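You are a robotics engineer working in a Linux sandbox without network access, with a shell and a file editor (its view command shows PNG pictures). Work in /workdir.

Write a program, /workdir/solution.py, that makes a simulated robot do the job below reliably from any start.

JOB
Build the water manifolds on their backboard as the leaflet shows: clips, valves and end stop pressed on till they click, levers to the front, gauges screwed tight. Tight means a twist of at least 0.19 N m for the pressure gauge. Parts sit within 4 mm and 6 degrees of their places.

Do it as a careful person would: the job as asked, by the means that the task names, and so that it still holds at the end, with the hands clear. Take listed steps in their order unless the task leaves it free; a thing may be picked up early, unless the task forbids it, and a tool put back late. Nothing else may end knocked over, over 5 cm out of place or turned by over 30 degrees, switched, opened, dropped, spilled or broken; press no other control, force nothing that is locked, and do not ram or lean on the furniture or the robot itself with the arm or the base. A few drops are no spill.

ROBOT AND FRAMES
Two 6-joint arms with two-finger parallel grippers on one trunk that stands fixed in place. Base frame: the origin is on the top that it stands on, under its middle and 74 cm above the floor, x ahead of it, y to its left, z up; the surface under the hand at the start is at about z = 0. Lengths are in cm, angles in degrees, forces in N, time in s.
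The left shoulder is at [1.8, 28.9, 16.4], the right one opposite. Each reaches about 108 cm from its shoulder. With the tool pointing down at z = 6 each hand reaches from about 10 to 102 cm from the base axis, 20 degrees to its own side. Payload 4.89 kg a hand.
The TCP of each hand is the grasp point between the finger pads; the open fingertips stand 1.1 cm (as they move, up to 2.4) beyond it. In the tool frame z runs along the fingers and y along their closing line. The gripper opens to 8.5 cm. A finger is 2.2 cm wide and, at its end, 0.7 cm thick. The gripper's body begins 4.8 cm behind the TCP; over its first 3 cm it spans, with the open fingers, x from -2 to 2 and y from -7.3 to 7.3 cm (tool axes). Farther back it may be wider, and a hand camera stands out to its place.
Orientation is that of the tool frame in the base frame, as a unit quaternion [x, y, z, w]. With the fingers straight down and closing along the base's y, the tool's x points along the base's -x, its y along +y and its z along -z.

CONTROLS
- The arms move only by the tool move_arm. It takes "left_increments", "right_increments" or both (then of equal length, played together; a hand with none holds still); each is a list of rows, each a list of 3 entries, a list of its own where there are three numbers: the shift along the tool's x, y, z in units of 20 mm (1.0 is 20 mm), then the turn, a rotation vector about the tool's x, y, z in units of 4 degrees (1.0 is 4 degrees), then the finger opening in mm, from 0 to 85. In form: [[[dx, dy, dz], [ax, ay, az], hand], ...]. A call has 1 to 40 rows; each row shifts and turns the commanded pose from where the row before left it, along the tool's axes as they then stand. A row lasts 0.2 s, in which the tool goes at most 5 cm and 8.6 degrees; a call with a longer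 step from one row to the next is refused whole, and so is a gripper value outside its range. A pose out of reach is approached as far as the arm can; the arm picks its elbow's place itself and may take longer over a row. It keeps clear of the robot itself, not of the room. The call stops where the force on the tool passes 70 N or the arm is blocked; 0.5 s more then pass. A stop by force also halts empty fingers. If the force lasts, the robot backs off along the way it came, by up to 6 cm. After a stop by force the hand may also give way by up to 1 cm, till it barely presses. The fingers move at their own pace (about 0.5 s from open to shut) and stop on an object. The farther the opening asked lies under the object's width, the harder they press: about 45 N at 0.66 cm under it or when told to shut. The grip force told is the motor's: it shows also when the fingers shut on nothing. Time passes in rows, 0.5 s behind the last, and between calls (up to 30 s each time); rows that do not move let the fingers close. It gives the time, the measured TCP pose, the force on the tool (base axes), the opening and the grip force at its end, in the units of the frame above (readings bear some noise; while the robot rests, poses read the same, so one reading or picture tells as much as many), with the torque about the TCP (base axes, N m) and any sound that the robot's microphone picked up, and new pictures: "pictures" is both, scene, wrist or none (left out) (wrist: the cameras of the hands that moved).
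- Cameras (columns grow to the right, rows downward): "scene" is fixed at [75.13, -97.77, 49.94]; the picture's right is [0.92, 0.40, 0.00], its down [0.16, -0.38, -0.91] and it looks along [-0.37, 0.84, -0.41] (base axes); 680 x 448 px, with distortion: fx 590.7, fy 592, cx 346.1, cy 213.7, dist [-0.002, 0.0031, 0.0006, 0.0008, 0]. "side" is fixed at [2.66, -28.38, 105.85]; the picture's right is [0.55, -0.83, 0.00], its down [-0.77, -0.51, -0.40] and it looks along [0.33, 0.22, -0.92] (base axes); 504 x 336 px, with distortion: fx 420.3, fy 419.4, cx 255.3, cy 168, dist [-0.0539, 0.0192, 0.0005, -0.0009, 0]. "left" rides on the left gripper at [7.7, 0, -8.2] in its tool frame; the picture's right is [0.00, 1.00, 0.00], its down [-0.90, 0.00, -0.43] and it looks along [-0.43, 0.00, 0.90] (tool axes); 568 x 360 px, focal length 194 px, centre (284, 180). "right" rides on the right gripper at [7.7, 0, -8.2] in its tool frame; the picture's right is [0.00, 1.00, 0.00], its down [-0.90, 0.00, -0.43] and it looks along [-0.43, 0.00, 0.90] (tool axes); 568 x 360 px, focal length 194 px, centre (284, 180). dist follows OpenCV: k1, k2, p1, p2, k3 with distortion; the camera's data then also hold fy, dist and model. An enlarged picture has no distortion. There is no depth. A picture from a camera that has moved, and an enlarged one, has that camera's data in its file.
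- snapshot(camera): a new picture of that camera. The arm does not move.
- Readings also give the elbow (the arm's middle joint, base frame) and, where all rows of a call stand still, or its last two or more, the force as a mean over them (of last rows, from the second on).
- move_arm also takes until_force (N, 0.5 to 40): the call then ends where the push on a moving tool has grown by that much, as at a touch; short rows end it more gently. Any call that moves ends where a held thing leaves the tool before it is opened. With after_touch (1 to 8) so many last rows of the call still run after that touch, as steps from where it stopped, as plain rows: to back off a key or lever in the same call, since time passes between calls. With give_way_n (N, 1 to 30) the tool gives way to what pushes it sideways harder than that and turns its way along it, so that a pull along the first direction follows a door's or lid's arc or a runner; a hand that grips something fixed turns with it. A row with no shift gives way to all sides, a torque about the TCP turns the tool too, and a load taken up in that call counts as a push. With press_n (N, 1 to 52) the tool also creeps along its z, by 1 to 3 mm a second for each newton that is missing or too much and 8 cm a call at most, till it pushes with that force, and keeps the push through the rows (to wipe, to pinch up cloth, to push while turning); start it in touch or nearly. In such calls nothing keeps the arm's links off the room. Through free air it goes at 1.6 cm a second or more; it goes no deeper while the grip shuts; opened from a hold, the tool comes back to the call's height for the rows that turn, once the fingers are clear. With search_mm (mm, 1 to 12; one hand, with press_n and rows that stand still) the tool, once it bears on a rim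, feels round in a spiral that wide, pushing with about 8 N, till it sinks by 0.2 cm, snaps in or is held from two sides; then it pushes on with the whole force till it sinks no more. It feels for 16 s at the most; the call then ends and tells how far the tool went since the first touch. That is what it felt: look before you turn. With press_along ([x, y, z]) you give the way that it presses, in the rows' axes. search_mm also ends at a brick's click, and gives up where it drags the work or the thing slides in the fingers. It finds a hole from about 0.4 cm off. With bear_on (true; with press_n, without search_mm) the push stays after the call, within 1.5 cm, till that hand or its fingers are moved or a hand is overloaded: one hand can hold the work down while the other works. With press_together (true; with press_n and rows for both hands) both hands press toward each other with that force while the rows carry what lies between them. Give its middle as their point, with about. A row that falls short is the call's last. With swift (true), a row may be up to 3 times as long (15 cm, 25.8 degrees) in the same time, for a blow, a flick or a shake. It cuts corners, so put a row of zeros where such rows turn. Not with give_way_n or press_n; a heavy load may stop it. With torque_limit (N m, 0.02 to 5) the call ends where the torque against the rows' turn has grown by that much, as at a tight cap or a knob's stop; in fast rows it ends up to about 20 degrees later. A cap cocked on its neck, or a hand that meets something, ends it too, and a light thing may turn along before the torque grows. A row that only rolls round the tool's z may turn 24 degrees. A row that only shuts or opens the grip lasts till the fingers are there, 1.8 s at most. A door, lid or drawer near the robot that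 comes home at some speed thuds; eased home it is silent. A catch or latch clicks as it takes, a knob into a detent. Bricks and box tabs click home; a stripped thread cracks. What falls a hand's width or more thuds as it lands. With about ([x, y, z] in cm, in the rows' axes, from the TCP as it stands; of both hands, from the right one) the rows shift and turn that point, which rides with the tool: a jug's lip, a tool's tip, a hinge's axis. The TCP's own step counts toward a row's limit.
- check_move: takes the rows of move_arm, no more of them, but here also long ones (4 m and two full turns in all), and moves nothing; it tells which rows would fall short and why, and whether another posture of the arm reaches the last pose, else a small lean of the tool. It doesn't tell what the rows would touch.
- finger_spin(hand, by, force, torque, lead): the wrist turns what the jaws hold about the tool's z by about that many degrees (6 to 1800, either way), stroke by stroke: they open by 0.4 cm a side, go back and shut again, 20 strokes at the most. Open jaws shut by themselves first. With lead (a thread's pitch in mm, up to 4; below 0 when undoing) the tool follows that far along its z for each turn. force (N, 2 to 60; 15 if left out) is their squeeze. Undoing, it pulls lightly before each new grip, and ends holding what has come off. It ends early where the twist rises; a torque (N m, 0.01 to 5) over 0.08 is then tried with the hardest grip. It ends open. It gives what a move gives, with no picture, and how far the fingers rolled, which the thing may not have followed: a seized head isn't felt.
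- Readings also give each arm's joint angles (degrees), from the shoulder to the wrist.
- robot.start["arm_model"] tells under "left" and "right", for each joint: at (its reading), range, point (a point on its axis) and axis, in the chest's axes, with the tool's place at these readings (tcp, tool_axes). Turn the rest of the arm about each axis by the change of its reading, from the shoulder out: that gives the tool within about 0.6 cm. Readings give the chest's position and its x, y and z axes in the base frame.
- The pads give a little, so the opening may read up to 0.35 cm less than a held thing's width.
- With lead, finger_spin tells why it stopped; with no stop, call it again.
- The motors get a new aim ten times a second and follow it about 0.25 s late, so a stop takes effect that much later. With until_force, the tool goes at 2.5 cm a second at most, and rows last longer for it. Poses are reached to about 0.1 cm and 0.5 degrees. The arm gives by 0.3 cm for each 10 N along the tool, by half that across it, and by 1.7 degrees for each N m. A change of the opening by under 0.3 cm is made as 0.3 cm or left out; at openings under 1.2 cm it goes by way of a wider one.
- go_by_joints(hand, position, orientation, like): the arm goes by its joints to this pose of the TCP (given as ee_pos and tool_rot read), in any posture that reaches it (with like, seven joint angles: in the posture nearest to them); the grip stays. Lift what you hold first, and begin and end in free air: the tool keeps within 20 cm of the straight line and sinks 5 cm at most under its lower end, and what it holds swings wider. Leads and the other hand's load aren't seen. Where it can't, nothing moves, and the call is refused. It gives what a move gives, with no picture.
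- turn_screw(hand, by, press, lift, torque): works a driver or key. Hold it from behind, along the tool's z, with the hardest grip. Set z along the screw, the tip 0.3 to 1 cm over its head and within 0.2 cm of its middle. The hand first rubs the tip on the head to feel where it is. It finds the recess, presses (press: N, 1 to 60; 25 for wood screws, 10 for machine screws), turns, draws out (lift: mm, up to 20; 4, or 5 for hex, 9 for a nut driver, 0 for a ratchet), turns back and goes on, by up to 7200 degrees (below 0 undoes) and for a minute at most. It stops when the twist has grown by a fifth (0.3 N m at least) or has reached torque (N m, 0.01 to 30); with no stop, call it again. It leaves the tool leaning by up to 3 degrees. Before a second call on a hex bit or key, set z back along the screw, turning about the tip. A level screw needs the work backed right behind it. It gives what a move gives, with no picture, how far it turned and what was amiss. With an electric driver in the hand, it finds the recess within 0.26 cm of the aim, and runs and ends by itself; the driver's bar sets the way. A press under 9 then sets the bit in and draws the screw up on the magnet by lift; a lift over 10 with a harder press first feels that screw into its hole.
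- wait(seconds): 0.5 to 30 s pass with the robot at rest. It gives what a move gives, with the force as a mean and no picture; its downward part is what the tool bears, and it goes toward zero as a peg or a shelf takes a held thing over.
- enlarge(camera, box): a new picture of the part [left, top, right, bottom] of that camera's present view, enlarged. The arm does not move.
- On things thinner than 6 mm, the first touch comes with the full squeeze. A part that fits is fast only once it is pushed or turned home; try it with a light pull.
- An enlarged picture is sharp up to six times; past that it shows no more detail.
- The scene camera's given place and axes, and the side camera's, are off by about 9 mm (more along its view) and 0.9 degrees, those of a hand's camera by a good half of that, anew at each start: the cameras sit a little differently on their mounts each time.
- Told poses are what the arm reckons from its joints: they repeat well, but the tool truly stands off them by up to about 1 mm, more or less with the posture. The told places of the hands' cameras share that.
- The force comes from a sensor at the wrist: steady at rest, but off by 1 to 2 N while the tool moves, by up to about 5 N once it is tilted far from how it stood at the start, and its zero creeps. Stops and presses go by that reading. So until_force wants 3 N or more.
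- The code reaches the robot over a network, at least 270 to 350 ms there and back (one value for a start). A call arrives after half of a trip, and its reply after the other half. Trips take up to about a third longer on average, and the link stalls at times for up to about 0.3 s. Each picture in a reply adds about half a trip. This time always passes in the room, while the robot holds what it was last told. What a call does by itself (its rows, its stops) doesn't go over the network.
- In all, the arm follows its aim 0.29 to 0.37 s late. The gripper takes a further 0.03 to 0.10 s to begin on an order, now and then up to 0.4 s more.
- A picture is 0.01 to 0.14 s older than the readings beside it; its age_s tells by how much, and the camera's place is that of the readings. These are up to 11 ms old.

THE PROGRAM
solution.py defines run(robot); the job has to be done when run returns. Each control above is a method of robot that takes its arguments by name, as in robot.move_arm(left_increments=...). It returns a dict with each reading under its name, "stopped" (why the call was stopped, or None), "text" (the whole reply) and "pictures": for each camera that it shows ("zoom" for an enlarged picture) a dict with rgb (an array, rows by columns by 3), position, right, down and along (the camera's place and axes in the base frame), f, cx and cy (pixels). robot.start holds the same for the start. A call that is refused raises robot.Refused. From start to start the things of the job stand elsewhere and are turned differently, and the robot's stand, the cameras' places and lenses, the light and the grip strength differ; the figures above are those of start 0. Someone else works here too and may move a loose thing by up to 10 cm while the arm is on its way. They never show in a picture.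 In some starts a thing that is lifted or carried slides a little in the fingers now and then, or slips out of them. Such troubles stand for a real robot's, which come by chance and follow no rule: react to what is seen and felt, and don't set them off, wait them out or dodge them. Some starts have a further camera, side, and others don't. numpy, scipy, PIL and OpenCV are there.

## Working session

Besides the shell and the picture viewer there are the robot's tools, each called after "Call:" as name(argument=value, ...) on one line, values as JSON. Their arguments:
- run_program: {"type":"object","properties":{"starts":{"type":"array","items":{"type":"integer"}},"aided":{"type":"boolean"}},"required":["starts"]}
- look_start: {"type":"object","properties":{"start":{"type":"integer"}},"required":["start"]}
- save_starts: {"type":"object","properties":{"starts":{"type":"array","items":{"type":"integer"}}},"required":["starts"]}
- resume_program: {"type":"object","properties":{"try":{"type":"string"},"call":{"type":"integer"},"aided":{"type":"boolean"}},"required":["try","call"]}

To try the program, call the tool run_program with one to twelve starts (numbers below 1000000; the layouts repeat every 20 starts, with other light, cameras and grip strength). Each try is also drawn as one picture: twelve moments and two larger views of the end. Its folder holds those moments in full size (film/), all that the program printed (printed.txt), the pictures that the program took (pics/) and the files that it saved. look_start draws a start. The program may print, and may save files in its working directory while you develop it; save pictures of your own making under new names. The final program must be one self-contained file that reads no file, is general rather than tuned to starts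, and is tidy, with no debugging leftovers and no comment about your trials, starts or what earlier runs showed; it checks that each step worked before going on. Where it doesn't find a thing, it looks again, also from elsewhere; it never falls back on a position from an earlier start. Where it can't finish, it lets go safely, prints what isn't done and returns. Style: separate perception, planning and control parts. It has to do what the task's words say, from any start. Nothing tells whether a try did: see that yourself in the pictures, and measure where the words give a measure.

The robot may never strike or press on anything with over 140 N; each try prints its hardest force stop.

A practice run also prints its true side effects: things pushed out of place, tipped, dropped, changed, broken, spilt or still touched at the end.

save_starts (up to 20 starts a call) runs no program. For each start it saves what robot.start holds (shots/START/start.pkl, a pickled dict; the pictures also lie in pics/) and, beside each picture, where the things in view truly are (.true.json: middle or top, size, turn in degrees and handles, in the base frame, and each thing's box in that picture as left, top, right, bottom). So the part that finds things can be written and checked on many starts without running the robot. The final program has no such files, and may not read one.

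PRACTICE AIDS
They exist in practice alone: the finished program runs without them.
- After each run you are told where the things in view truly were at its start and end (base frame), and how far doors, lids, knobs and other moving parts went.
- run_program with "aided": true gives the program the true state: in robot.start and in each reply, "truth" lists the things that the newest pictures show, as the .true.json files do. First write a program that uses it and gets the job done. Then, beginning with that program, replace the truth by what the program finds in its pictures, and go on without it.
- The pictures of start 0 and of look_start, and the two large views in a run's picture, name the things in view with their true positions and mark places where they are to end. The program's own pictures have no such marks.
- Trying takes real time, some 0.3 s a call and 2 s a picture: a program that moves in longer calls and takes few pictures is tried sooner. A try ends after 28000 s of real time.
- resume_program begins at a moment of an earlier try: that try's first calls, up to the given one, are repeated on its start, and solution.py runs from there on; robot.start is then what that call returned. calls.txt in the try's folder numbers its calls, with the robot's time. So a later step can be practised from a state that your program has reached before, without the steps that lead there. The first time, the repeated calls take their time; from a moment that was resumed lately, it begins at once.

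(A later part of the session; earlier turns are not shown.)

```bash
cd /workdir && cat dev/src/20_perception.py
```

```text
# ======================================================================================
# Perception
# ======================================================================================

COLOURS = ("red", "blue", "brass", "copper", "white", "black")
FLAT = (2.0, 2.0, 0, 0, 0, 15.0)             # how far a fit may stray: x, y, z, and turns about them
UPRIGHT = (1.0, 1.0, 1.0, 0, 0, 15.0)
IN_HAND = (0.5, 0.05, 0.5, 0.5, 6.0, 6.0)
LOOSE = (2.0, 2.0, 1.5, 10.0, 10.0, 15.0)
PLAIN, SURE, DOUBTFUL = 0.65, 0.5, 0.35      # scores at which a thing is settled, believed and given up


def ramp(values, low, high):
    return np.clip((values - low) / (high - low), 0, 1)


def colour_index(materials):
    """For each material its colour map; the last map is blank, for those without one."""
    return np.array([COLOURS.index(m) if m in COLOURS else len(COLOURS) for m in materials], int)


def camera_pose(picture):
    axes = np.column_stack([picture["right"], picture["down"], picture["along"]])
    return pose(picture["position"], Rotation.from_matrix(axes).as_matrix())


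class View:
    """A picture of a hand's camera, with the place from which it was taken."""

    def __init__(self, picture, tool, opening, mount, joints):
        self.rgb, self.focal = picture["rgb"], picture["f"]
        self.middle = np.array([picture["cx"], picture["cy"]]) - 0.5
        self.tool = tool
        self.set_mount(mount)
        self.robot = [(gripper_shape(round(max(opening, 0.0), 1)), tool), (TRUNK, np.eye(4)),
                      *((JOINT, pose(joint)) for joint in joints[self.contains(self.project(joints), -200)])]

    def set_mount(self, mount):
        self.camera = self.tool @ mount
        self.eye = self.camera[:3, 3]

    @cached_property
    def tones(self):
        return cv2.GaussianBlur(np.sqrt(self.rgb.astype(np.float32) / 255), (0, 0), 0.8)

    @cached_property
    def colours(self):
        """For each pixel, how much it looks like each of the COLOURS."""
        red, green, blue = cv2.split(cv2.GaussianBlur(self.rgb.astype(np.float32), (0, 0), 0.7))
        total = red + green + blue + 20
        u, v, light = (red - green) / total, (green - blue) / total, total / 3
        chroma = np.hypot(u, v)
        brass = ramp(v - 0.35 * u, 0.08, 0.12)
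        return np.dstack([ramp(u - v, 0.09, 0.2), ramp(-u - v, 0.06, 0.16), brass,
                          ramp(u, 0.11, 0.16) * ramp(v, 0.05, 0.08) * (1 - brass),
                          ramp(light / 4000 - chroma, -0.04, 0.0) * ramp(light, 65, 100),
                          ramp(-light, -90, -55) * ramp(-chroma, -0.13, -0.06), 0 * u])

    def project(self, points):
        local = (points - self.eye) @ self.camera[:3, :3]
        return local[..., :2] / np.maximum(local[..., 2:], 0.1) * self.focal + self.middle

    def rays(self, pixels):
        slopes = (pixels - self.middle) / self.focal
        return unit(np.column_stack([slopes, np.ones(len(slopes))])) @ self.camera[:3, :3].T

    def pixel_size(self, point):
        return max((point - self.eye) @ self.camera[:3, 2], 1.0) / self.focal

    def contains(self, pixels, margin=3):
        height, width = self.rgb.shape[:2]
        return np.all((pixels > margin) & (pixels < (width - 1 - margin, height - 1 - margin)), axis=-1)

    def colour_at(self, points, index):
        height, width = self.rgb.shape[:2]
        pixels = np.clip(self.project(points) + 0.5, 0, (width - 1, height - 1)).astype(int)
        return self.colours[pixels[..., 1], pixels[..., 0], index]

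    def cover(self, bodies):
        """The pixels that these bodies take up."""
        mask = np.zeros(self.rgb.shape[:2], np.uint8)
        for shape, frame in bodies:
            for solid in shape:
                points = apply(frame, solid.corners)
                if np.all((points - self.eye) @ self.camera[:3, 2] > 0.1):
                    cv2.fillConvexPoly(mask, cv2.convexHull(self.project(points).round().astype(np.int32)), 1)
        return cv2.dilate(mask, np.ones((5, 5)))


@dataclass
class Outline:
    """Points where a piece of a shape stands against something of another material."""
    points: np.ndarray
    normals: np.ndarray
    inner: np.ndarray
    outer: np.ndarray

    def __getitem__(self, keep):
        return Outline(self.points[keep], self.normals[keep], self.inner[keep], self.outer[keep])

    def __len__(self):
        return len(self.points)


def own_outline(shape, eye, spacing, inset):
    """The outline that an eye sees of a shape standing alone, all in the shape's frame."""
    pieces = [solid.outline(eye, spacing) for solid in shape]
    points, normals = (np.vstack(part) for part in zip(*pieces))
    materials = np.repeat([solid.material for solid in shape], [len(piece[0]) for piece in pieces])
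    reach = np.linalg.norm(points - eye, axis=1)
    probes = np.vstack([points - inset * normals, points + inset * normals])
    depth, met = (result.reshape(2, -1) for result in cast([(shape, np.eye(4))], eye, unit(probes - eye)))
    keep = (met[0] == materials) & (met[1] != materials) & np.all(depth > reach - 0.3 - 6 * inset, axis=0)
    return Outline(points, normals, colour_index(materials), colour_index(met[1]))[keep]


def seen_outline(view, thing, others):
    """The part of a thing's outline that a view shows, and its share of the whole."""
    size = view.pixel_size(thing.centre)
    spacing = max(3 * size, thing.radius / 40)
    own = own_outline(thing.kind.shape, apply(inverse(thing.pose), view.eye), spacing, max(1.2 * size, 0.06))
    line = Outline(apply(thing.pose, own.points), own.normals @ thing.pose[:3, :3].T, own.inner, own.outer)
    line = line[view.contains(view.project(line.points))]
    offsets = line.points + 2 * size * line.normals - view.eye
    depth, behind = cast([*view.robot, *(other.body for other in others)], view.eye, unit(offsets))
    blends = (colour_index(behind) == line.inner) & (line.inner < len(COLOURS)) & (line.outer == len(COLOURS))
    line = line[(depth > np.linalg.norm(offsets, axis=1) - 0.4) & ~blends]
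    return line, len(line) / max(len(own), 1)


def edge_offsets(view, line, reach):
    """For each outline point, by how many pixels the picture's edge lies outward of it (nan: none)."""
    pixels = view.project(line.points)
    across = unit(view.project(line.points + 0.01 * line.normals) - pixels)
    steps = np.arange(-reach - 3, reach + 4)
    probes = (pixels[:, None] + across[:, None] * steps[:, None]).astype(np.float32)
    tones = cv2.remap(view.tones, probes[..., 0], probes[..., 1], cv2.INTER_LINEAR, borderMode=cv2.BORDER_REPLICATE)
    slope = np.linalg.norm(tones[:, 3:-1] - tones[:, 1:-3], axis=2)
    columns, rows = np.clip(probes + 0.5, 0, np.array(view.rgb.shape[1::-1]) - 1).astype(int).transpose(2, 0, 1)
    colour = view.colours[rows, columns, line.inner[:, None]]
    fading = np.clip(colour[:, :-6] - colour[:, 6:], -0.3, 1.0)
    peak = (slope[:, 1:-1] >= slope[:, 2:]) & (slope[:, 1:-1] >= slope[:, :-2]) & (slope[:, 1:-1] > 0.015)
    merit = peak * np.minimum(slope[:, 1:-1], 0.1) * (0.35 + fading) * np.exp(-(steps[3:-3] / reach) ** 2)
    best, each = merit.argmax(1), np.arange(len(line))
    before, top, after = (slope[each, best + k] for k in range(3))
    offsets = steps[3:-3][best] + np.clip(0.5 * (before - after) / (before - 2 * top + after - 1e-9), -0.5, 0.5)
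    return np.where(merit.max(1) > 0, offsets, np.nan), across


def edge_misfits(view, thing, others, reach):
    """Outline points, their misfits in units of the expected scatter, and how a shift would cut those."""
    line, _ = seen_outline(view, thing, others)
    if not len(line):
        return np.zeros((0, 3)), np.zeros(0), np.zeros((0, 3))
    size = view.pixel_size(thing.centre)
    reach = int(np.clip(reach / size, 2, 40))
    offsets, across = edge_offsets(view, line, reach)
    local = (line.points - view.eye) @ view.camera[:3, :3]
    pull = np.column_stack([across, -np.sum(across * local[:, :2], axis=1) / local[:, 2]])
    pull = (pull * view.focal / local[:, 2:]) @ view.camera[:3, :3].T
    found, scatter = np.isfinite(offsets), max(0.7, reach / 3)
    return line.points[found], offsets[found] / scatter, pull[found] / scatter


def twist_columns(points, pull, frame):
    """How the misfits answer to shifts along, and turns about, the axes of a frame."""
    moments = np.radians(np.cross(points - frame[:3, 3], pull))
    return np.hstack([pull @ frame[:3, :3], moments @ frame[:3, :3]])


def twisted(frame, twist):
    """The motion in the base frame that a twist in the given frame stands for."""
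    return frame @ pose(twist[:3], spin(twist[3:])) @ inverse(frame)


def robust_step(columns, misfits, strayed, spread):
    """The least-squares step that discounts outliers and keeps the whole change within its spread."""
    spread = np.maximum(spread, 1e-5)
    step = np.zeros(len(spread))
    for scale in (3.0, 1.5, 1.0, 1.0, 1.0):
        weighted = columns.T * (0.25 / (1 + ((misfits - columns @ step) / scale) ** 2))
        step = np.linalg.solve(weighted @ columns + np.diag(spread ** -2.0), weighted @ misfits - strayed / spread ** 2)
    return step


def fit(views, thing, others, spread=FLAT, reaches=(0.6, 0.35, 0.2, 0.12), axes=np.eye(3)):
    """A copy of the thing, moved till its outline lies on the edges in the views, with its score."""
    thing, strayed = Thing(thing.kind, thing.pose), np.zeros(6)
    for reach in reaches:
        points, misfits, pull = map(np.concatenate, zip(*(edge_misfits(v, thing, others, reach) for v in views)))
        frame = pose(thing.centre, axes)
        step = robust_step(twist_columns(points, pull, frame), misfits, strayed, np.array(spread))
        thing.pose, strayed = twisted(frame, step) @ thing.pose, strayed + step
    thing.score = agreement(views, thing, others)[0]
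    return thing


def balance(index):
    """Weights for outline points that give the small patches of a colour a fair say."""
    weights = (index < len(COLOURS)) / np.sqrt(np.bincount(index)[index])
    return weights / max(weights.sum(), 1e-9)


def agreement(views, thing, others):
    """How well the views bear out a thing's colours and edges (0 to 1), and how much of it they show."""
    scores, shares = [], []
    for view in views:
        line, share = seen_outline(view, thing, others)
        if len(line) < 8:
            continue
        size = view.pixel_size(thing.centre)
        offsets, _ = edge_offsets(view, line, int(max(3, 0.25 / size)))
        sharp = np.mean(np.abs(offsets) < max(1.2, 0.08 / size))
        inset = max(2 * size, 0.15) * line.normals
        contrast = view.colour_at(line.points - inset, line.inner) - view.colour_at(line.points + inset, line.inner)
        tinted = np.any(line.inner < len(COLOURS))
        score = np.sqrt(sharp * max(contrast @ balance(line.inner), 0.0)) if tinted else sharp
        telling = np.isin(line.inner, colour_index(thing.kind.anchor[1]))
        scores.append(score * ramp(contrast[telling].mean(), -0.1, 0.3) if telling.sum() > 5 else score)
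        shares.append(share)
    return (np.average(scores, weights=shares), max(shares)) if scores else (0.0, 0.0)


@lru_cache(maxsize=None)
def stencil(kind, bearing):
    """Probes inside and outside a kind's outline, as seen from one of a few rounded bearings."""
    centre, radius = bounds(kind.shape)
    eye = centre + (30 + radius) * unit(np.array(bearing) + (0.011, 0.007, 0.003))
    line = own_outline(kind.shape, eye, kind.grain / 2, kind.grain / 3)
    if not np.any(line.inner < len(COLOURS)):
        return np.zeros((64, 3)), np.zeros((64, 3)), np.full(64, len(COLOURS))
    chosen = np.random.default_rng(0).choice(len(line), 64, p=balance(line.inner))
    points, step = line.points[chosen], kind.grain * line.normals[chosen]
    return points - step, points + step, line.inner[chosen]


def anchor_rays(view, kind, known):
    """Rays through the pixels that have the colour of a kind's anchor and aren't accounted for."""
    step = max(kind.grain * view.focal / max(view.eye[2], 10.0), 1.0)
    colours = kind.anchor[1]
    accounted = [([solid for solid in thing.kind.shape if solid.material in colours or thing.kind is LEAFLET],
                  thing.pose) for thing in known]
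    mask = (view.colours[..., colour_index(colours)].max(2) > 0.5) * (1 - view.cover([*view.robot, *accounted]))
    mask = cv2.morphologyEx(mask, cv2.MORPH_CLOSE, np.ones((int(4 * step) | 1,) * 2))
    grid = np.mgrid[0:mask.shape[1] - 1:step, 0:mask.shape[0] - 1:step].reshape(2, -1).T.round().astype(int)
    rays = view.rays(grid[mask[grid[:, 1], grid[:, 0]] > 0])
    return rays[rays[:, 2] < -0.3]


def proposals(view, kind, rest, rays, wanted):
    """Poses in this rest whose colours match the picture, each the best of its neighbourhood."""
    anchor = apply(rest, kind.anchor[0])
    places = view.eye + rays * ((anchor[2] - view.eye[2]) / rays[:, 2:])
    places = places[wanted(places)]
    if not len(places):
        return []
    span = np.linalg.norm(apply(rest, corners(kind.shape))[:, :2] - anchor[:2], axis=1).max()
    turns = 1 if kind.round and abs(rest[2, 2]) > 0.99 else int(np.clip(4.5 * span / kind.grain, 30, 180))
    found = []
    for yaw in np.arange(turns) * 360 / turns:
        way = spin(Z * yaw) @ rest[:3, :3]
        origins = places - way @ kind.anchor[0]
        bearings = np.round(3 * unit(view.eye - origins - way @ bounds(kind.shape)[0]) @ way).astype(int)
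        _, first, group = np.unique(bearings @ (1, 8, 64), return_index=True, return_inverse=True)
        inside, outside, index = (np.array(part) for part in zip(*(stencil(kind, tuple(b)) for b in bearings[first])))
        inside, outside, alive = inside @ way.T, outside @ way.T, np.arange(len(places))
        for probes, least in ((slice(12), 0.15), (slice(None), 0.25)):
            at, which = origins[alive, None], group[alive]
            score = np.mean(view.colour_at(at + inside[which, probes], index[which, probes])
                            - view.colour_at(at + outside[which, probes], index[which, probes]), axis=1)
            alive, score = alive[score > least], score[score > least]
        found += [(score[k], pose(origins[alive[k]], way)) for k in np.argsort(-score)[:40]]
    return found


def detect(views, kind, known, levels=(0.0,), wanted=lambda places, level: np.ones(len(places), bool)):
    """Sightings of a kind in the first view, besides the known things, measured in all views; best first."""
    rays = anchor_rays(views[0], kind, known)
    guesses = [(score - 0.05 * (rest is not kind.rests[0]), way, Thing(kind, frame))
               for way, (level, rest) in enumerate(itertools.product(levels, kind.rests))
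               for score, frame in proposals(views[0], kind, shift(z=level) @ rest, rays,
                                             lambda places: wanted(places, level))]
    tried, sightings = [], []
    for score, way, guess in sorted(guesses, key=lambda guess: -guess[0]):
        centre = guess.centre
        if any(np.linalg.norm(place - centre) < 3 and (way == other_way or other_score > score + 0.15)
               for other_score, other_way, place in tried):
            continue
        tried.append((score, way, centre))
        sighting = fit(views, guess, known, reaches=np.array([1.8, 1.0, 0.55, 0.3]) * kind.grain)
        if agreement(views, sighting, known)[1] > 0.4:
            sightings.append(sighting)
        if len(tried) >= 20:
            break
    return sorted(sightings, key=lambda thing: -thing.score)


def measure(views, flat, others):
    """A thing's pose: as it was fitted flat on its top, unless the views say clearly that it is otherwise."""
    loose = fit(views, flat, others, LOOSE, (0.6, 0.6, 0.35, 0.2, 0.12))
    points = corners(flat.kind.shape)
    lifted = np.abs(apply(loose.pose, points) - apply(flat.pose, points))[:, 2].max()
    if flat.lean < 1:
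        return loose if lifted > 0.6 and loose.score > flat.score + 0.06 else flat
    return loose if loose.score > flat.score else flat


def overlap(first, second):
    """Whether two sightings claim the same room."""
    if np.linalg.norm(first.centre - second.centre) > first.radius + second.radius:
        return False
    return bool(np.any(depth_in(second, apply(first.pose, core(first.kind.shape))) > 0))


def calibrate(views, board, others, mount):
    """The camera's true place on its hand and the board's pose, from views of the board all round."""
    spread, strayed = np.array([0.6, 0.6, 0.8, 0.8, 0.8, 0.8, *FLAT]), np.zeros(12)
    board = Thing(board.kind, board.pose)
    for reach in (1.6, 1.2, 0.8, 0.5, 0.3, 0.2, 0.15, 0.12):
        columns, misfits = [], []
        for view in views:
            points, misfit, pull = edge_misfits(view, board, others, reach)
            columns.append(np.hstack([-twist_columns(points, pull, view.camera),
                                      twist_columns(points, pull, board.pose)]))
            misfits.append(misfit)
        step = robust_step(np.vstack(columns), np.concatenate(misfits), strayed, spread)
        strayed += step
        mount, board.pose = mount @ pose(step[:3], spin(step[3:6])), twisted(board.pose, step[6:]) @ board.pose
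        for view in views:
            view.set_mount(mount)
    board.score = agreement(views, board, others)[0]
    return mount, board


@dataclass
class Bench:
    """What is known to stand on the bench."""
    board: Thing = None
    leaflet: Thing = None
    block: Thing = None
    loose: list = field(default_factory=list)
    mounted: list = field(default_factory=list)
    footing: list = field(default_factory=list)      # places at which something has been seen to rest

    def things(self, *left_out):
        everything = (self.board, self.leaflet, self.block, *self.loose, *self.mounted)
        return [thing for thing in everything if thing is not None and thing not in left_out]

    def lacking(self, kind):
        return KIT[kind] - sum(thing.kind is kind for thing in self.loose + self.mounted)

    def over_slab(self, points, margin=0.0):
        """Which points lie over the backboard or the valve block."""
        over = np.zeros(len(points), bool)
        for slab in (self.board, self.block):
            if slab is not None:
                local = np.abs(apply(inverse(slab.pose), points)[:, :2])
                over |= np.all(local < slab.kind.shape[0].high[:2] + margin, axis=1)
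        return over

    def wall_gap(self, points):
        if self.board is None:
            return np.full(len(points), np.inf)
        return WALL_Y - apply(inverse(self.board.pose), points)[:, 1]

    def may_hold(self, places, level):
        """Where a thing can rest at this level."""
        tent = np.all(np.abs(apply(inverse(self.leaflet.pose), places)[:, :2] - (0, 1)) < (22, 11), axis=1)
        inside = (self.wall_gap(places) > 2) & (np.hypot(*places[:, :2].T) > 6) & ~tent
        if level == 0:
            return inside & ~self.over_slab(places, -2.0)
        return inside & (self.over_slab(places, 5.0) | (self.block is None))

    def update(self, views):
        """Brings the loose things into line with what a pair of views shows."""
        due = [thing for thing in self.loose if agreement(views, thing, self.things(thing))[1] > 0.5]
        again = [fit(views, thing, self.things(thing)) for thing in due]
        self.loose = [thing for thing in self.loose if thing not in due]
        self.admit(views, again, PLAIN)
        kinds = [kind for kind in KIT if sum(thing.kind is kind for thing in self.mounted) < KIT[kind]]
        for order in (views, views[::-1]):
            fresh = [sighting for kind in kinds
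                     for sighting in detect(order, kind, self.things(), (0.0, SLAB), self.may_hold)
                     if not any(overlap(sighting, thing) for thing in self.mounted)]
            self.admit(views, again + fresh, SURE)
        self.admit(views, again, DOUBTFUL)
        self.update_block(views)

    def admit(self, views, sightings, least):
        """Notes the sightings that earn this score, the best first, where nothing else is known to be."""
        for sighting in sorted(sightings, key=lambda thing: 0.08 * (thing.lean > 20) - thing.score):
            needed = least if self.lacking(sighting.kind) > 0 else PLAIN
            if sighting.score > needed - 0.15 and not any(overlap(sighting, thing) for thing in self.loose):
                thing = measure(views, fit(views, sighting, self.things()), self.things())
                if thing.score > needed:
                    self.loose.append(thing)
                    self.footing.append(thing.centre[:2])

    def update_block(self, views):
        """The valve block is told by its edges and by the valves that stand on its pegs."""
        standing = [thing for thing in self.loose if thing.kind in VALVE.values() and thing.lean < 10
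                    and abs(thing.pose[2, 3] - SLAB) < 0.5]
        others = self.things(self.block)
        if self.block is not None:
            score, share = agreement(views, fit(views, self.block, others), others)
            if share < 0.3 or score > SURE or not standing:
                return
        pegs = np.array([(x, y, SLAB) for x, y in PEGS])
        guesses = [shift(*valve.pose[:2, 3]) @ turn(Z, heading(valve.pose[:, 0])) @ shift(-x, -y)
                   for valve in standing[:3] for x, y in PEGS]
        blocks = [fit(views, Thing(BLOCK, guess), others, reaches=(0.9, 0.5, 0.3, 0.15)) for guess in guesses]

        def merit(block):
            taken = sum(np.linalg.norm(apply(block.pose, pegs) - v.pose[:3, 3], axis=1).min() < 0.6 for v in standing)
            return block.score + 0.1 * taken

        if blocks and max(blocks, key=merit).score > DOUBTFUL:
            self.block = max(blocks, key=merit)
```

```bash
cd /workdir && cat dev/src/30_planning.py
```

```text
# ======================================================================================
# Planning
# ======================================================================================

ROOMY, SNUG = 1.6, 0.15                      # the clearances kept on the way and at a grasp
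HOVER = 9.0                                  # the height over a grasp from which the hand comes down
SKYLINE = 12.5                               # long ways lead over any loose thing, wherever it stands
FULLY_OPEN = 8.5


class Linkage:
    """The kinematics of one arm, from the robot's own description of it."""
    HOME = np.array([0.0, 0, 0, 90, 90, 90, 0])
    UPPER_ARM, ARM = slice(11), slice(28)    # which of its balls cover the upper arm, and all but the hand

    def __init__(self, model, chest):
        self.at, self.range = np.array(model["at"]), np.array(model["range"])
        self.points, self.axes = apply(chest, model["point"]), np.array(model["axis"]) @ chest[:3, :3].T
        axes = Rotation.from_matrix(np.transpose(model["tool_axes"])).as_matrix()
        self.tool = chest @ pose(model["tcp"], axes)
        self.base = self.points[0]

    def forward(self, angles):
        """The tool's pose, and a point on each joint's axis with its direction."""
        frame, points, axes = np.eye(4), [], []
        for point, axis, angle in zip(self.points, self.axes, angles - self.at):
            points.append(apply(frame, point))
            axes.append(frame[:3, :3] @ axis)
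            rotation = spin(axis * angle)
            frame = frame @ pose(point - rotation @ point, rotation)
        return frame @ self.tool, np.array(points), np.array(axes)

    def solve(self, goal):
        """The joint angles for a tool pose, with the elbow up and the wrist unflipped; None if there are none."""
        angles = self.HOME.copy()
        tool = self.forward(angles)[0]
        wrist = apply(goal, (0, 0, -24))
        angles[0] = wrap(heading(wrist - self.base) - heading(tool[:3, 3] - self.base)) * self.axes[0, 2]
        tool, _, axes = self.forward(angles)
        angles[6] = wrap(heading(goal[:, 1]) - heading(tool[:, 1])) * axes[6, 2]
        for _ in range(25):
            tool, points, axes = self.forward(angles)
            error = np.append(goal[:3, 3] - tool[:3, 3], rotation_vector(goal[:3, :3] @ tool[:3, :3].T))
            if np.abs(error).max() < 0.01:
                angles[6] = wrap(angles[6])
                return angles
            jacobian = np.hstack([np.radians(np.cross(axes, tool[:3, 3] - points)), axes])
            step = jacobian @ np.linalg.solve(jacobian.T @ jacobian + 1e-4 * np.eye(6), error)
            angles += step / max(1.0, np.abs(step).max() / 25)
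        return None

    def balls(self, angles):
        """Balls (x, y, z, radius) that cover the arm from its shoulder to its hand."""
        tool, (hub, shoulder, _, elbow, *wrist), _ = self.forward(angles)
        palm, neck, camera = apply(tool, ((0, 0, -4), (0, 0, -11), (8, 0, -11)))
        links = ((hub, hub + 1.1 * (shoulder - hub), 7.0, 3), (shoulder, elbow + shoulder - hub, 6.0, 8),
                 (elbow + shoulder - hub, elbow, 6.5, 3), (elbow, wrist[0], 5.5, 8), (wrist[0], wrist[1], 5.5, 3),
                 (wrist[1], wrist[2], 5.5, 3), (wrist[2], palm, 5.5, 5), (neck, camera, 3.0, 2))
        return np.vstack([np.linspace((*a, radius), (*b, radius), count) for a, b, radius, count in links])

    def allows(self, angles):
        """Whether a posture keeps off the joints' ends and off the wrist's dead points."""
        if angles is None:
            return False
        slack = np.minimum(angles - self.range[:, 0], self.range[:, 1] - angles)[np.ptp(self.range, axis=1) > 0]
        return slack.min() > 4 and 20 < angles[5] < 160 and angles[3] > 12

    def strain(self, angles):
        """How awkward a posture is: 0 for a half-bent elbow and an unwound wrist."""
        return ((angles[3] - 95) / 60) ** 2 * 0.5 + (angles[6] / 175) ** 2 * 0.5 + ((angles[5] - 90) / 60) ** 2 * 0.3


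def box_corners(boxes):
    return boxes[:, (0, 1, 2), np.array(list(itertools.product((0, 1), repeat=3)))].reshape(-1, 3)


def box_gap(tool, boxes, points):
    """The least distance from each point to boxes in the tool frame; below zero it lies in one."""
    local = apply(inverse(tool), points)[:, None]
    beyond = np.maximum(boxes[..., 0] - local, local - boxes[..., 1])
    return np.min(np.linalg.norm(np.maximum(beyond, 0), axis=2) + np.minimum(beyond.max(2), 0), axis=1)


def ball_gap(first, second):
    return np.min(cdist(first[:, :3], second[:, :3]) - first[:, 3:] - second[:, 3])


class Room:
    """The obstacles round the arms, for asking how far a hand or an arm keeps from them."""

    def __init__(self, bench, *left_out):
        self.bench = bench
        points = np.vstack([[(0, 0, 0)], *(apply(t.pose, skin(t.kind.shape)) for t in bench.things(*left_out))])
        self.for_arm, self.for_hand = cKDTree(points), cKDTree(np.vstack([points, skin(TRUNK)]))

    def gap(self, tool, boxes):
        """The least distance from boxes in the tool frame to anything, as far as it is under ROOMY."""
        low, high = boxes[..., 0], boxes[..., 1]
        tips = apply(tool, box_corners(boxes))
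        gap = min(ROOMY, np.min(tips[:, 2] - SLAB * self.bench.over_slab(tips)), self.bench.wall_gap(tips).min() - 2)
        reach = np.linalg.norm(high - low, axis=1) / 2 + ROOMY
        for k, near in enumerate(self.for_hand.query_ball_point(apply(tool, (low + high) / 2), reach)):
            if near:
                gap = min(gap, box_gap(tool, boxes[k:k + 1], self.for_hand.data[near]).min())
        return gap

    def admits(self, balls, tool, boxes):
        """Whether an arm keeps off everything, and its hand off its own upper arm."""
        arm, upper = balls[Linkage.ARM], balls[Linkage.UPPER_ARM]
        gaps = (self.for_arm.query(arm[:, :3])[0], self.bench.wall_gap(arm[:, :3]) - 2, arm[:, 2])
        return np.min(gaps - arm[:, 3]) > 1.0 and np.min(box_gap(tool, boxes, upper[:, :3]) - upper[:, 3]) > 1.0


@dataclass(eq=False)
class Limb:
    """What planning needs to know of an arm."""
    side: str
    linkage: Linkage
    mount: np.ndarray

    def boxes(self, opening, load=None):
        """Boxes round the hand and round its load, a thing whose pose is given in the tool frame."""
        boxes = hand_boxes(opening, self.mount[:3, 3])
        if load is None:
            return boxes
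        points = apply(load.pose, corners(load.kind.shape))
        return np.vstack([boxes, [np.column_stack([points.min(0), points.max(0)])]])

    def effort(self, tool, room, load=None):
        """How awkward it is for the arm to hold this pose; infinite where it can't."""
        angles = self.linkage.solve(tool)
        if not self.linkage.allows(angles) or not room.admits(self.linkage.balls(angles), tool, self.boxes(5.0, load)):
            return np.inf
        return self.linkage.strain(angles)

    def swept(self, poses, load=None):
        """Balls that cover the arm and its load in all these poses."""
        postures = [angles for angles in map(self.linkage.solve, poses) if angles is not None]
        balls = [self.linkage.balls(angles) for angles in postures]
        if load is not None:
            points = skin(load.kind.shape)
            points = points[np.unique((points / 3).round(), axis=0, return_index=True)[1]]
            balls += [np.column_stack([apply(tool @ load.pose, points), np.full(len(points), 2.0)]) for tool in poses]
        return np.vstack(balls)


def raised(tool, by):
    return shift(z=by) @ tool


def sweep(limb, start, end, room, boxes):
    """The tool's poses as the joints turn evenly from one pose to another; None if it isn't clear."""
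    first, last = limb.linkage.solve(start), limb.linkage.solve(end)
    if first is None or not limb.linkage.allows(last):
        return None
    poses = []
    for angles in np.linspace(first, last, int(np.abs((last - first) * (2, 2, 0, 2, 1, 1, 1)).max() / 6) + 2):
        tool = limb.linkage.forward(angles)[0]
        if room.gap(tool, boxes) < ROOMY or not room.admits(limb.linkage.balls(angles), tool, boxes):
            return None
        poses.append(tool)
    return poses


def routes(limb, start, goal, room, boxes):
    """Clear ways between two poses, lowest first: up, across (turning early or late) and down."""
    level = min(start[2, 3], goal[2, 3])
    if np.linalg.norm((goal - start)[:2, 3]) > 8:
        level = max(level, *(SKYLINE + tool[2, 3] - apply(tool, box_corners(boxes))[:, 2].min() for tool in (start, goal)))
    for rise, late in itertools.product((0, 2, 4, 7, 11, 16, 22, 30), (0.0, 0.5, 1.0)):
        first, last = (raised(tool, max(level + rise - tool[2, 3], 0)) for tool in (start, goal))
        if min(room.gap(first, boxes), room.gap(last, boxes)) < ROOMY:
            continue
        middle = pose(first[:3, 3] + late * (last[:3, 3] - first[:3, 3]), first[:3, :3])
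        before = sweep(limb, first, middle, room, boxes) if late else [first]
        after = before and sweep(limb, middle, last, room, boxes)
        if after:
            yield [[first], before[1:] + after[1:], [goal]]


def viewpoint(limb, target, height, yaw, aside=0.0):
    """The tool pose whose camera looks down on the target from this height, clear of the fingers."""
    tool = downward((0, 0, 0), yaw)
    eye = target + apply(tool, (0.2 * height, aside, -height))
    return shift(*(eye - apply(tool, limb.mount[:3, 3]))) @ tool


def stereo_choices(limbs, target, height, room, yaw=None):
    """Pairs of viewpoints side by side, over a target or else beside it; the easiest first, or those nearest a heading."""
    for slants in ((0.0,), (-0.6, 0.6)):
        choices = []
        for limb, way, lift, slant in itertools.product(limbs, range(0, 360, 30), (0, 8, 16), slants):
            pair = [viewpoint(limb, target, height + lift, way, (slant + side) * height) for side in (-0.2, 0.2)]
            if min(room.gap(tool, limb.boxes(FULLY_OPEN)) for tool in pair) >= ROOMY:
                effort = max(limb.effort(tool, room) for tool in pair)
                choices.append((effort + lift / 4 + (0 if yaw is None else abs(wrap(way - yaw)) / 45), limb, pair))
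        choices.sort(key=lambda choice: choice[0])
        for limb in dict.fromkeys(choice[1] for choice in choices):
            yield from [choice[1:] for choice in choices if choice[1] is limb and np.isfinite(choice[0])][:5]


def parking_choices(limb, swept, room):
    """High poses for an idle arm with their distance from the other arm's way, the most fitting first."""
    outward, choices = np.sign(limb.linkage.base[1]), []
    middle = np.zeros(3) if room.bench.board is None else room.bench.board.centre
    workplace = np.array([(*middle[:2], z, 20) for z in (10, 30, 50)])
    for bearing, (radius, height) in itertools.product(range(-60, 121, 15), ((36, 42), (30, 54), (26, 64))):
        place = limb.linkage.base * (1, 1, 0) + radius * spin(Z * outward * bearing) @ X + height * Z
        tool = downward(place, 180 + outward * bearing)
        if room.bench.wall_gap(place[None])[0] > 12 and np.isfinite(limb.effort(tool, room)):
            balls = limb.swept([tool])
            gap = ball_gap(balls, swept)
            merit = min(gap, 10) + 0.3 * min(ball_gap(balls, workplace), 10) - 0.02 * max(bearing, 0) - 0.03 * height
            choices.append((merit, gap, tool))
    return [choice[1:] for choice in sorted(choices, key=lambda choice: -choice[0])]


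@dataclass
class Grasp:
    """A way for a hand to take a thing."""
    limb: Limb
    tool: np.ndarray
    width: float
    opening: float
    cost: float

    def load(self, thing):
        return Thing(thing.kind, inverse(self.tool) @ thing.pose)


def free_opening(limb, tool, width, room):
    """The opening that leaves the fingers most room round a thing of this width, and that room."""
    return max(((min(room.gap(tool, limb.boxes(width + play)), 0.8 * play), width + play)
                for play in (1.4, 1.0, 0.7)), key=lambda option: option[0])[::-1]


def rate_grasps(limbs, candidates, room):
    """Those of the (tool, width, cost) candidates that a hand can take, the best first."""
    grasps = []
    for (tool, width, cost), limb in itertools.product(candidates, limbs):
        opening, gap = free_opening(limb, tool, width, room)
        if gap >= SNUG and room.gap(tool, limb.boxes(width)) >= SNUG - 0.05:
            effort = limb.effort(tool, room) + limb.effort(raised(tool, HOVER), room)
            grasps.append(Grasp(limb, tool, width, opening, cost + effort / 2 + 4 * max(0.6 - gap, 0)))
    return sorted((grasp for grasp in grasps if np.isfinite(grasp.cost)), key=lambda grasp: grasp.cost)


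def grips_from_above(thing):
    return [(thing.pose @ downward(np.add(grip.tips, Z * tip_reach(grip.width)), yaw), grip.width, 1.5 * rank)
            for rank, grip in enumerate(thing.kind.grips) for yaw in grip.yaws]


def pinch(thing, point, yaw, pitch, depth):
    """A tool pose that shuts on a thing about a point of it, and the width there; None if the hand would foul it."""
    tool = downward(apply(thing.pose, point), yaw, pitch) @ shift(z=depth)
    x, y, z = apply(inverse(tool) @ thing.pose, skin(thing.kind.shape)).T
    between = y[(np.abs(x) < 1.15) & (z < 0.05) & (z > -3.75)]
    if len(between) < 8 or np.ptp(between) > 6.5:
        return None
    width = np.ptp(between)
    tool = tool @ shift(y=(between.min() + between.max()) / 2, z=-tip_reach(width))
    local = apply(inverse(tool) @ thing.pose, skin(thing.kind.shape))
    for spans in np.array([*finger_boxes(width + 0.3), palm_box(width)]):
        if np.any(np.all((local > spans[:, 0]) & (local < spans[:, 1]), axis=1)):
            return None
    return tool, width


def side_pinches(thing, pitches):
    """Grasps across a thing that isn't upright, the hand leaning by each pitch toward its top."""
    up = thing.pose[:3, 2]
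    ways = [heading(up)] if thing.lean < 160 else [heading(thing.pose[:, 1]) + k * 45 for k in range(8)]
    candidates = []
    for way, (rank, point), (order, pitch), depth in itertools.product(
            ways, enumerate(thing.kind.pinches), enumerate(pitches), (0.9, 0.6, 0.35, 0.15)):
        for yaw, lean in ((way + 180, pitch), (way, -pitch)):
            found = pinch(thing, point, yaw, lean, depth)
            if found is not None:
                candidates.append((*found, 0.2 * rank + 0.25 * order + (0.9 - depth) + 0.3 * (lean < 0)))
    return candidates


def at_rest(thing, rotation):
    """The thing's pose with this rotation, its middle over the origin and its foot on the bench."""
    frame = pose(rotation=rotation)
    centre = apply(frame, bounds(thing.kind.shape)[0])
    return shift(-centre[0], -centre[1], -apply(frame, corners(thing.kind.shape))[:, 2].min()) @ frame


def tipped_up(thing, grasp):
    """The rotation of a thing after it is turned up: upright, or on its side if it lay on its head."""
    up = thing.pose[:3, 2]
    if thing.lean < 135:
        return spin(unit(np.cross(up, Z)) * thing.lean) @ thing.pose[:3, :3]
    axis = grasp.tool[:3, 1] * np.sign(grasp.tool[:3, 1] @ np.cross(grasp.tool[:3, 2], -Z))
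    return spin(axis * 90) @ thing.pose[:3, :3]


def free_spots(bench, thing, room):
    """Bare places on the bench, inside the ground on which things have been seen to rest; the roomiest first."""
    slab = apply(bench.board.pose, corners(BOARD.shape))[:, :2]
    hull = ConvexHull(np.vstack([slab, *bench.footing])).equations
    grid = apply(bench.board.pose, [(x, y, 0) for x in range(-48, 49, 4) for y in range(-32, 13, 4)])
    grid = grid[np.all(grid[:, :2] @ hull[:, :2].T + hull[:, 2] < 2, axis=1) & ~bench.over_slab(grid, 3)]
    space = room.for_hand.query(grid + Z)[0]
    order = np.argsort(0.05 * np.linalg.norm(grid - thing.centre, axis=1) - np.minimum(space, 10))
    return grid[order][space[order] > 3][:12]


def deliveries(grasp, load, goals, room, gap):
    """Those goals for a held thing at which the hand can let go of it, the easiest first."""
    options = []
    for goal in goals:
        tool = goal @ inverse(load.pose)
        clear = room.gap(tool, grasp.limb.boxes(grasp.width + 1.0))
        if clear >= gap:
            effort = grasp.limb.effort(tool, room, load) + grasp.limb.effort(raised(tool, HOVER), room, load)
            options.append((effort / 2 + 2 * max(1.0 - clear, 0), goal))
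    return [goal for cost, goal in sorted(options, key=lambda option: option[0]) if np.isfinite(cost)]


def mounting_plans(limbs, thing, seat, room):
    """(grasp, goal) pairs that bring an upright thing to its seat."""
    if thing.lean > 25:
        return
    yaws = range(0, 360, 30) if thing.kind.round else (0, 180) if thing.kind is CLIP else (0,)
    for grasp in rate_grasps(limbs, grips_from_above(thing), room):
        for goal in deliveries(grasp, grasp.load(thing), [seat @ turn(Z, yaw) for yaw in yaws], room, SNUG)[:2]:
            yield grasp, goal


def setting_down(grasp, load, rotation, spots, room):
    """Poses on bare spots in which a held thing can be left with this rotation, in any heading."""
    rest = at_rest(load, rotation)
    footprint = np.array([np.column_stack([bound(apply(rest, corners(load.kind.shape)), axis=0)
                                           for bound in (np.min, np.max)])])
    for spot in spots:
        frames = [shift(*spot) @ turn(Z, yaw) for yaw in range(0, 360, 30)]
        goals = [frame @ rest for frame in frames if room.gap(raised(frame, ROOMY + 0.1), footprint) >= ROOMY]
        yield from deliveries(grasp, load, goals, room, 0.1)[:2]


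def clearing_plans(limbs, thing, bench, room):
    """(grasp, goal) pairs that stand a thing up on a bare spot, and then those that only move it there."""
    spots = free_spots(bench, thing, room)
    if thing.lean > 25:
        lean = min(thing.lean, 90) / 2
        for grasp in rate_grasps(limbs, side_pinches(thing, lean + np.array([0, -10, 10, -20])), room)[:8]:
            for goal in itertools.islice(setting_down(grasp, grasp.load(thing), tipped_up(thing, grasp), spots, room), 3):
                yield grasp, goal
    candidates = side_pinches(thing, (0, 15, -15, 30, -30)) if thing.lean > 25 else grips_from_above(thing)
    for grasp in rate_grasps(limbs, candidates, room)[:8]:
        for goal in itertools.islice(setting_down(grasp, grasp.load(thing), thing.pose[:3, :3], spots, room), 3):
            yield grasp, goal


def neighbours(bench, thing, seat):
    """The other loose things that stand close enough to a thing or to its seat to hinder a hand, nearest first."""
    def apart(other):
        return cdist(apply(other.pose, skin(other.kind.shape)), [thing.centre, seat[:3, 3]]).min()

    return sorted((other for other in bench.loose if other is not thing and apart(other) < 8), key=apart)
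```

```bash
cd /workdir && cat dev/src/40_control.py
```

```text
# ======================================================================================
# Control
# ======================================================================================

SHUT = 0.0
GIVE = 0.03                                  # cm by which the arm yields to each newton along the tool


class Setback(Exception):
    """Something didn't go as planned; the step can be tried again after a fresh look."""


class Link:
    """The robot's calls, with the newest readings and the clicks heard so far."""

    def __init__(self, robot):
        self.robot, self.readings, self.clicks = robot, dict(robot.start), 0

    def call(self, name, **arguments):
        reply = getattr(self.robot, name)(**arguments)
        self.readings.update(reply)
        heard = str(reply.get("heard"))
        self.clicks += heard.count("snap") + heard.count("click")
        return reply


class Arm(Limb):
    """One arm with its gripper and its camera."""

    def __init__(self, link, side):
        self.link, self.side = link, side
        self.offset = np.zeros(3)            # from the arm's own reckoning to the frame shared by both
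        self.asked = FULLY_OPEN
        self.load = None
        self.other = None
        start = link.robot.start
        chest = pose(start["chest position"], np.transpose(start["chest axes"]))
        super().__init__(side, Linkage(start["arm_model"][side], chest),
                         inverse(self.tool) @ camera_pose(start["pictures"][side]))

    def reading(self, name):
        return np.array(self.link.readings[f"{self.side}_{name}"], float)

    @property
    def tool(self):
        return pose(self.reading("ee_pos") + self.offset, Rotation.from_quat(self.reading("tool_rot")).as_matrix())

    @property
    def opening(self):
        return float(self.reading("gripper_width"))

    @property
    def balls(self):
        return self.linkage.balls(self.reading("joint angles"))

    @property
    def flipped(self):
        angles = self.linkage.solve(self.tool)
        return angles is None or np.abs(wrap(angles - self.reading("joint angles"))).max() > 30

    def rows(self, poses, step, swing=8.0):
        """The rows that lead the tool through these poses, at most so far and so much of a turn at a time."""
        rows, last = [], self.tool
        for goal in poses:
            change = inverse(last) @ goal
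            shove, twist = change[:3, 3], rotation_vector(change[:3, :3])
            count = int(max(np.linalg.norm(shove) / step, np.linalg.norm(twist) / swing)) + 1
            rows += [[(shove @ spin(twist * k / count) / count / 2).tolist(), (twist / count / 4).tolist(),
                      10 * self.asked] for k in range(count)]
            last = goal
        return rows

    def send(self, rows, **options):
        for first in range(0, len(rows), 40):
            reply = self.link.call("move_arm", **{f"{self.side}_increments": rows[first:first + 40]}, **options)
            if reply["stopped"]:
                break
        return reply

    def stay(self, count, **options):
        return self.send([[[0, 0, 0], [0, 0, 0], 10 * self.asked]] * count, **options)

    def can_follow(self, legs):
        """The robot's own word on whether it can follow these lists of poses and keep clear of itself."""
        kept = [self.tool]
        for leg in legs:
            for here, after in zip(leg, leg[1:]):
                if distance(kept[-1], after) > 14 or np.linalg.norm(rotation_vector(kept[-1][:3, :3].T @ after[:3, :3])) > 45:
                    kept.append(here)
            kept += leg[-1:]
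        rows = self.rows(kept[1:], np.inf, np.inf)
        try:
            reply = self.link.call("check_move", **{f"{self.side}_increments": rows})
        except self.link.robot.Refused:
            return False
        return not any("fall short" in key for key in reply)

    def move(self, poses, step=4.0):
        if len(poses) == 1 and np.abs(poses[0] - self.tool).max() < 0.02:
            return
        reply = self.send(self.rows(poses, step))
        if not reply["stopped"] and distance(self.tool, poses[-1]) > 0.3:
            reply = self.send(self.rows(poses[-1:], 1.0))
        if reply["stopped"] or distance(self.tool, poses[-1]) > 1.0:
            raise Setback(f"the {self.side} arm stopped short: {reply['stopped'] or 'out of reach'}")

    def feel(self, goal, force, step):
        """Goes toward a pose till something pushes back; tells whether something did."""
        return bool(self.send(self.rows([goal], step), until_force=force)["stopped"])

    def above(self, tool):
        return self.tool[2, 3] - tool[2, 3]

    def set_opening(self, opening):
        if opening != self.asked:
            self.asked = min(opening, FULLY_OPEN)
            self.stay(2)

    def press(self, force, **options):
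        self.stay(8, press_n=force, press_along=(-self.tool[2, :3]).tolist(), **options)

    def ease_off(self):
        """Takes back most of a downward push, without pulling."""
        push = self.reading("contact_force")[2] - 5
        if push > 3:
            self.send(self.rows([raised(self.tool, GIVE * push)], 1.0))

    def screw(self, torque, lead):
        """Turns what the fingers hold till it is tight; tells whether the twist rose to the torque."""
        for _ in range(4):
            reply = self.link.call("finger_spin", hand=self.side, by=900, force=25, torque=torque, lead=lead)
            self.asked = self.opening
            if "rose to the torque" in str(reply["stopped"]):
                return True
        return False

    def unflip(self, tool):
        """Swings round to face a pose, then goes there by the joints into the usual posture; tells whether it did."""
        like, hub, start = self.linkage.solve(tool), pose(self.linkage.base), self.tool
        swing = self.linkage.axes[0] * (like[0] - self.reading("joint angles")[0])
        inward = (self.linkage.base - start[:3, 3]) * (0.2, 0.2, 0)
        way = [twisted(hub, (0, 0, 0, *(share * swing))) @ shift(*(share * inward)) @ start
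               for share in np.linspace(0.1, 1, 10)]
        if self.can_follow([way]):
            self.move(way)
        try:
            self.link.call("go_by_joints", hand=self.side, position=tool[:3, 3].tolist(),
                           orientation=Rotation.from_matrix(tool[:3, :3]).as_quat().tolist(), like=like.tolist())
        except self.link.robot.Refused:
            return False
        return not self.flipped

    def view(self, point=None, span=None):
        """A picture of the span round a point, or of all that the camera sees."""
        lens = self.link.robot.start["pictures"][self.side]
        size = np.array(lens["rgb"].shape[1::-1])
        local = None if point is None else apply(inverse(self.tool @ self.mount), point)
        if local is None or lens["f"] * span > 0.95 * size[0] * local[2]:
            picture = self.link.call("snapshot", camera=self.side)["pictures"][self.side]
        else:
            half = size / size[0] * max(lens["f"] * span / local[2], size[0] / 6) / 2
            middle = np.clip(local[:2] / local[2] * lens["f"] + (lens["cx"], lens["cy"]), half, size - half)
            frame = np.concatenate([middle - half, middle + half]).round().astype(int).tolist()
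            picture = self.link.call("enlarge", camera=self.side, box=frame)["pictures"]["zoom"]
        joints = np.vstack([self.balls[Linkage.UPPER_ARM], self.other.balls])[:, :3]
        return View(picture, self.tool, self.opening, self.mount, joints)


class Pilot:
    """Moves the arms through the room, one at a time, and keeps the idle one out of the way."""

    def __init__(self, link, bench):
        self.bench = bench
        left, right = self.arms = [Arm(link, side) for side in ("left", "right")]
        left.other, right.other = right, left

    def path(self, arm, start, goal, room, load=None):
        return next(routes(arm, start, goal, room, arm.boxes(arm.asked if load is None else 5.0, load)), None)

    def travel(self, arm, goal, right_of_way=True):
        """Takes an arm to a pose by a clear way; tells whether there is one."""
        for legs in itertools.islice(routes(arm, arm.tool, goal, Room(self.bench), arm.boxes(arm.opening, arm.load)), 4):
            poses = [arm.tool, *sum(legs, [])]
            if right_of_way:
                self.make_way(arm.other, arm.swept(poses, arm.load))
            if self.passes(arm, poses, arm.load) and arm.can_follow(legs):
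                for leg in legs:
                    arm.move(leg, 4.0 if arm.load is None else 2.5)
                return True
        return False

    def passes(self, arm, poses, load):
        """Whether a load, which the robot's own check doesn't see, keeps off the arm that doesn't hold it."""
        if load is None and arm.other.load is None:
            return True
        other = arm.other.balls if arm.other.load is None else arm.other.swept([arm.other.tool], arm.other.load)
        return ball_gap(arm.swept(poses, load), other) > 0

    def make_way(self, idle, swept):
        """Moves the idle arm off the space that the other is about to sweep."""
        present = ball_gap(idle.balls, swept)
        if present < 6 and idle in self.arms:
            for gap, tool in parking_choices(idle, swept, Room(self.bench))[:8]:
                if gap > present + 1 and self.travel(idle, tool, right_of_way=False):
                    return

    def groups(self, first):
        """The arms in the order in which to try them: together, or the given one before the other."""
        return [self.arms] if first is None else [[arm] for arm in sorted(self.arms, key=lambda arm: arm is not first)]

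    def look(self, target, span, first=None, yaw=None):
        """A pair of views down on a place, and the arm that took them."""
        height = float(np.clip(0.62 * span, 19, 36))
        for arm, pair in itertools.chain(*(stereo_choices(group, target, height, Room(self.bench), yaw)
                                           for group in self.groups(first))):
            pair.sort(key=lambda tool: distance(tool, arm.tool))
            views = []
            for tool in pair:
                if not self.travel(arm, tool):
                    break
                arm.set_opening(FULLY_OPEN)
                views.append(arm.view(target, span))
            else:
                return views, arm
        raise Setback("no camera gets over the place to be looked at")

    def feasible(self, plans, thing, first=None):
        """The first of the (grasp, goal) pairs from plans(arms, room) that an arm can carry out."""
        whole, cleared = Room(self.bench), Room(self.bench, thing)
        for grasp, goal in itertools.chain(*(itertools.islice(plans(arms, cleared), 40) for arms in self.groups(first))):
            arm, load = grasp.limb, grasp.load(thing)
            release = goal @ inverse(load.pose)
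            there = self.path(arm, arm.tool, raised(grasp.tool, HOVER), whole)
            onward = there and self.path(arm, grasp.tool, raised(release, HOVER / 2), cleared, load)
            if onward:
                laden = [grasp.tool, *sum(onward, []), release]
                self.make_way(arm.other, np.vstack([arm.swept([arm.tool, *sum(there, [])]), arm.swept(laden, load)]))
                if self.passes(arm, laden, load) and arm.can_follow([*there, [grasp.tool], *onward, [release]]):
                    return grasp, goal
        return None
```

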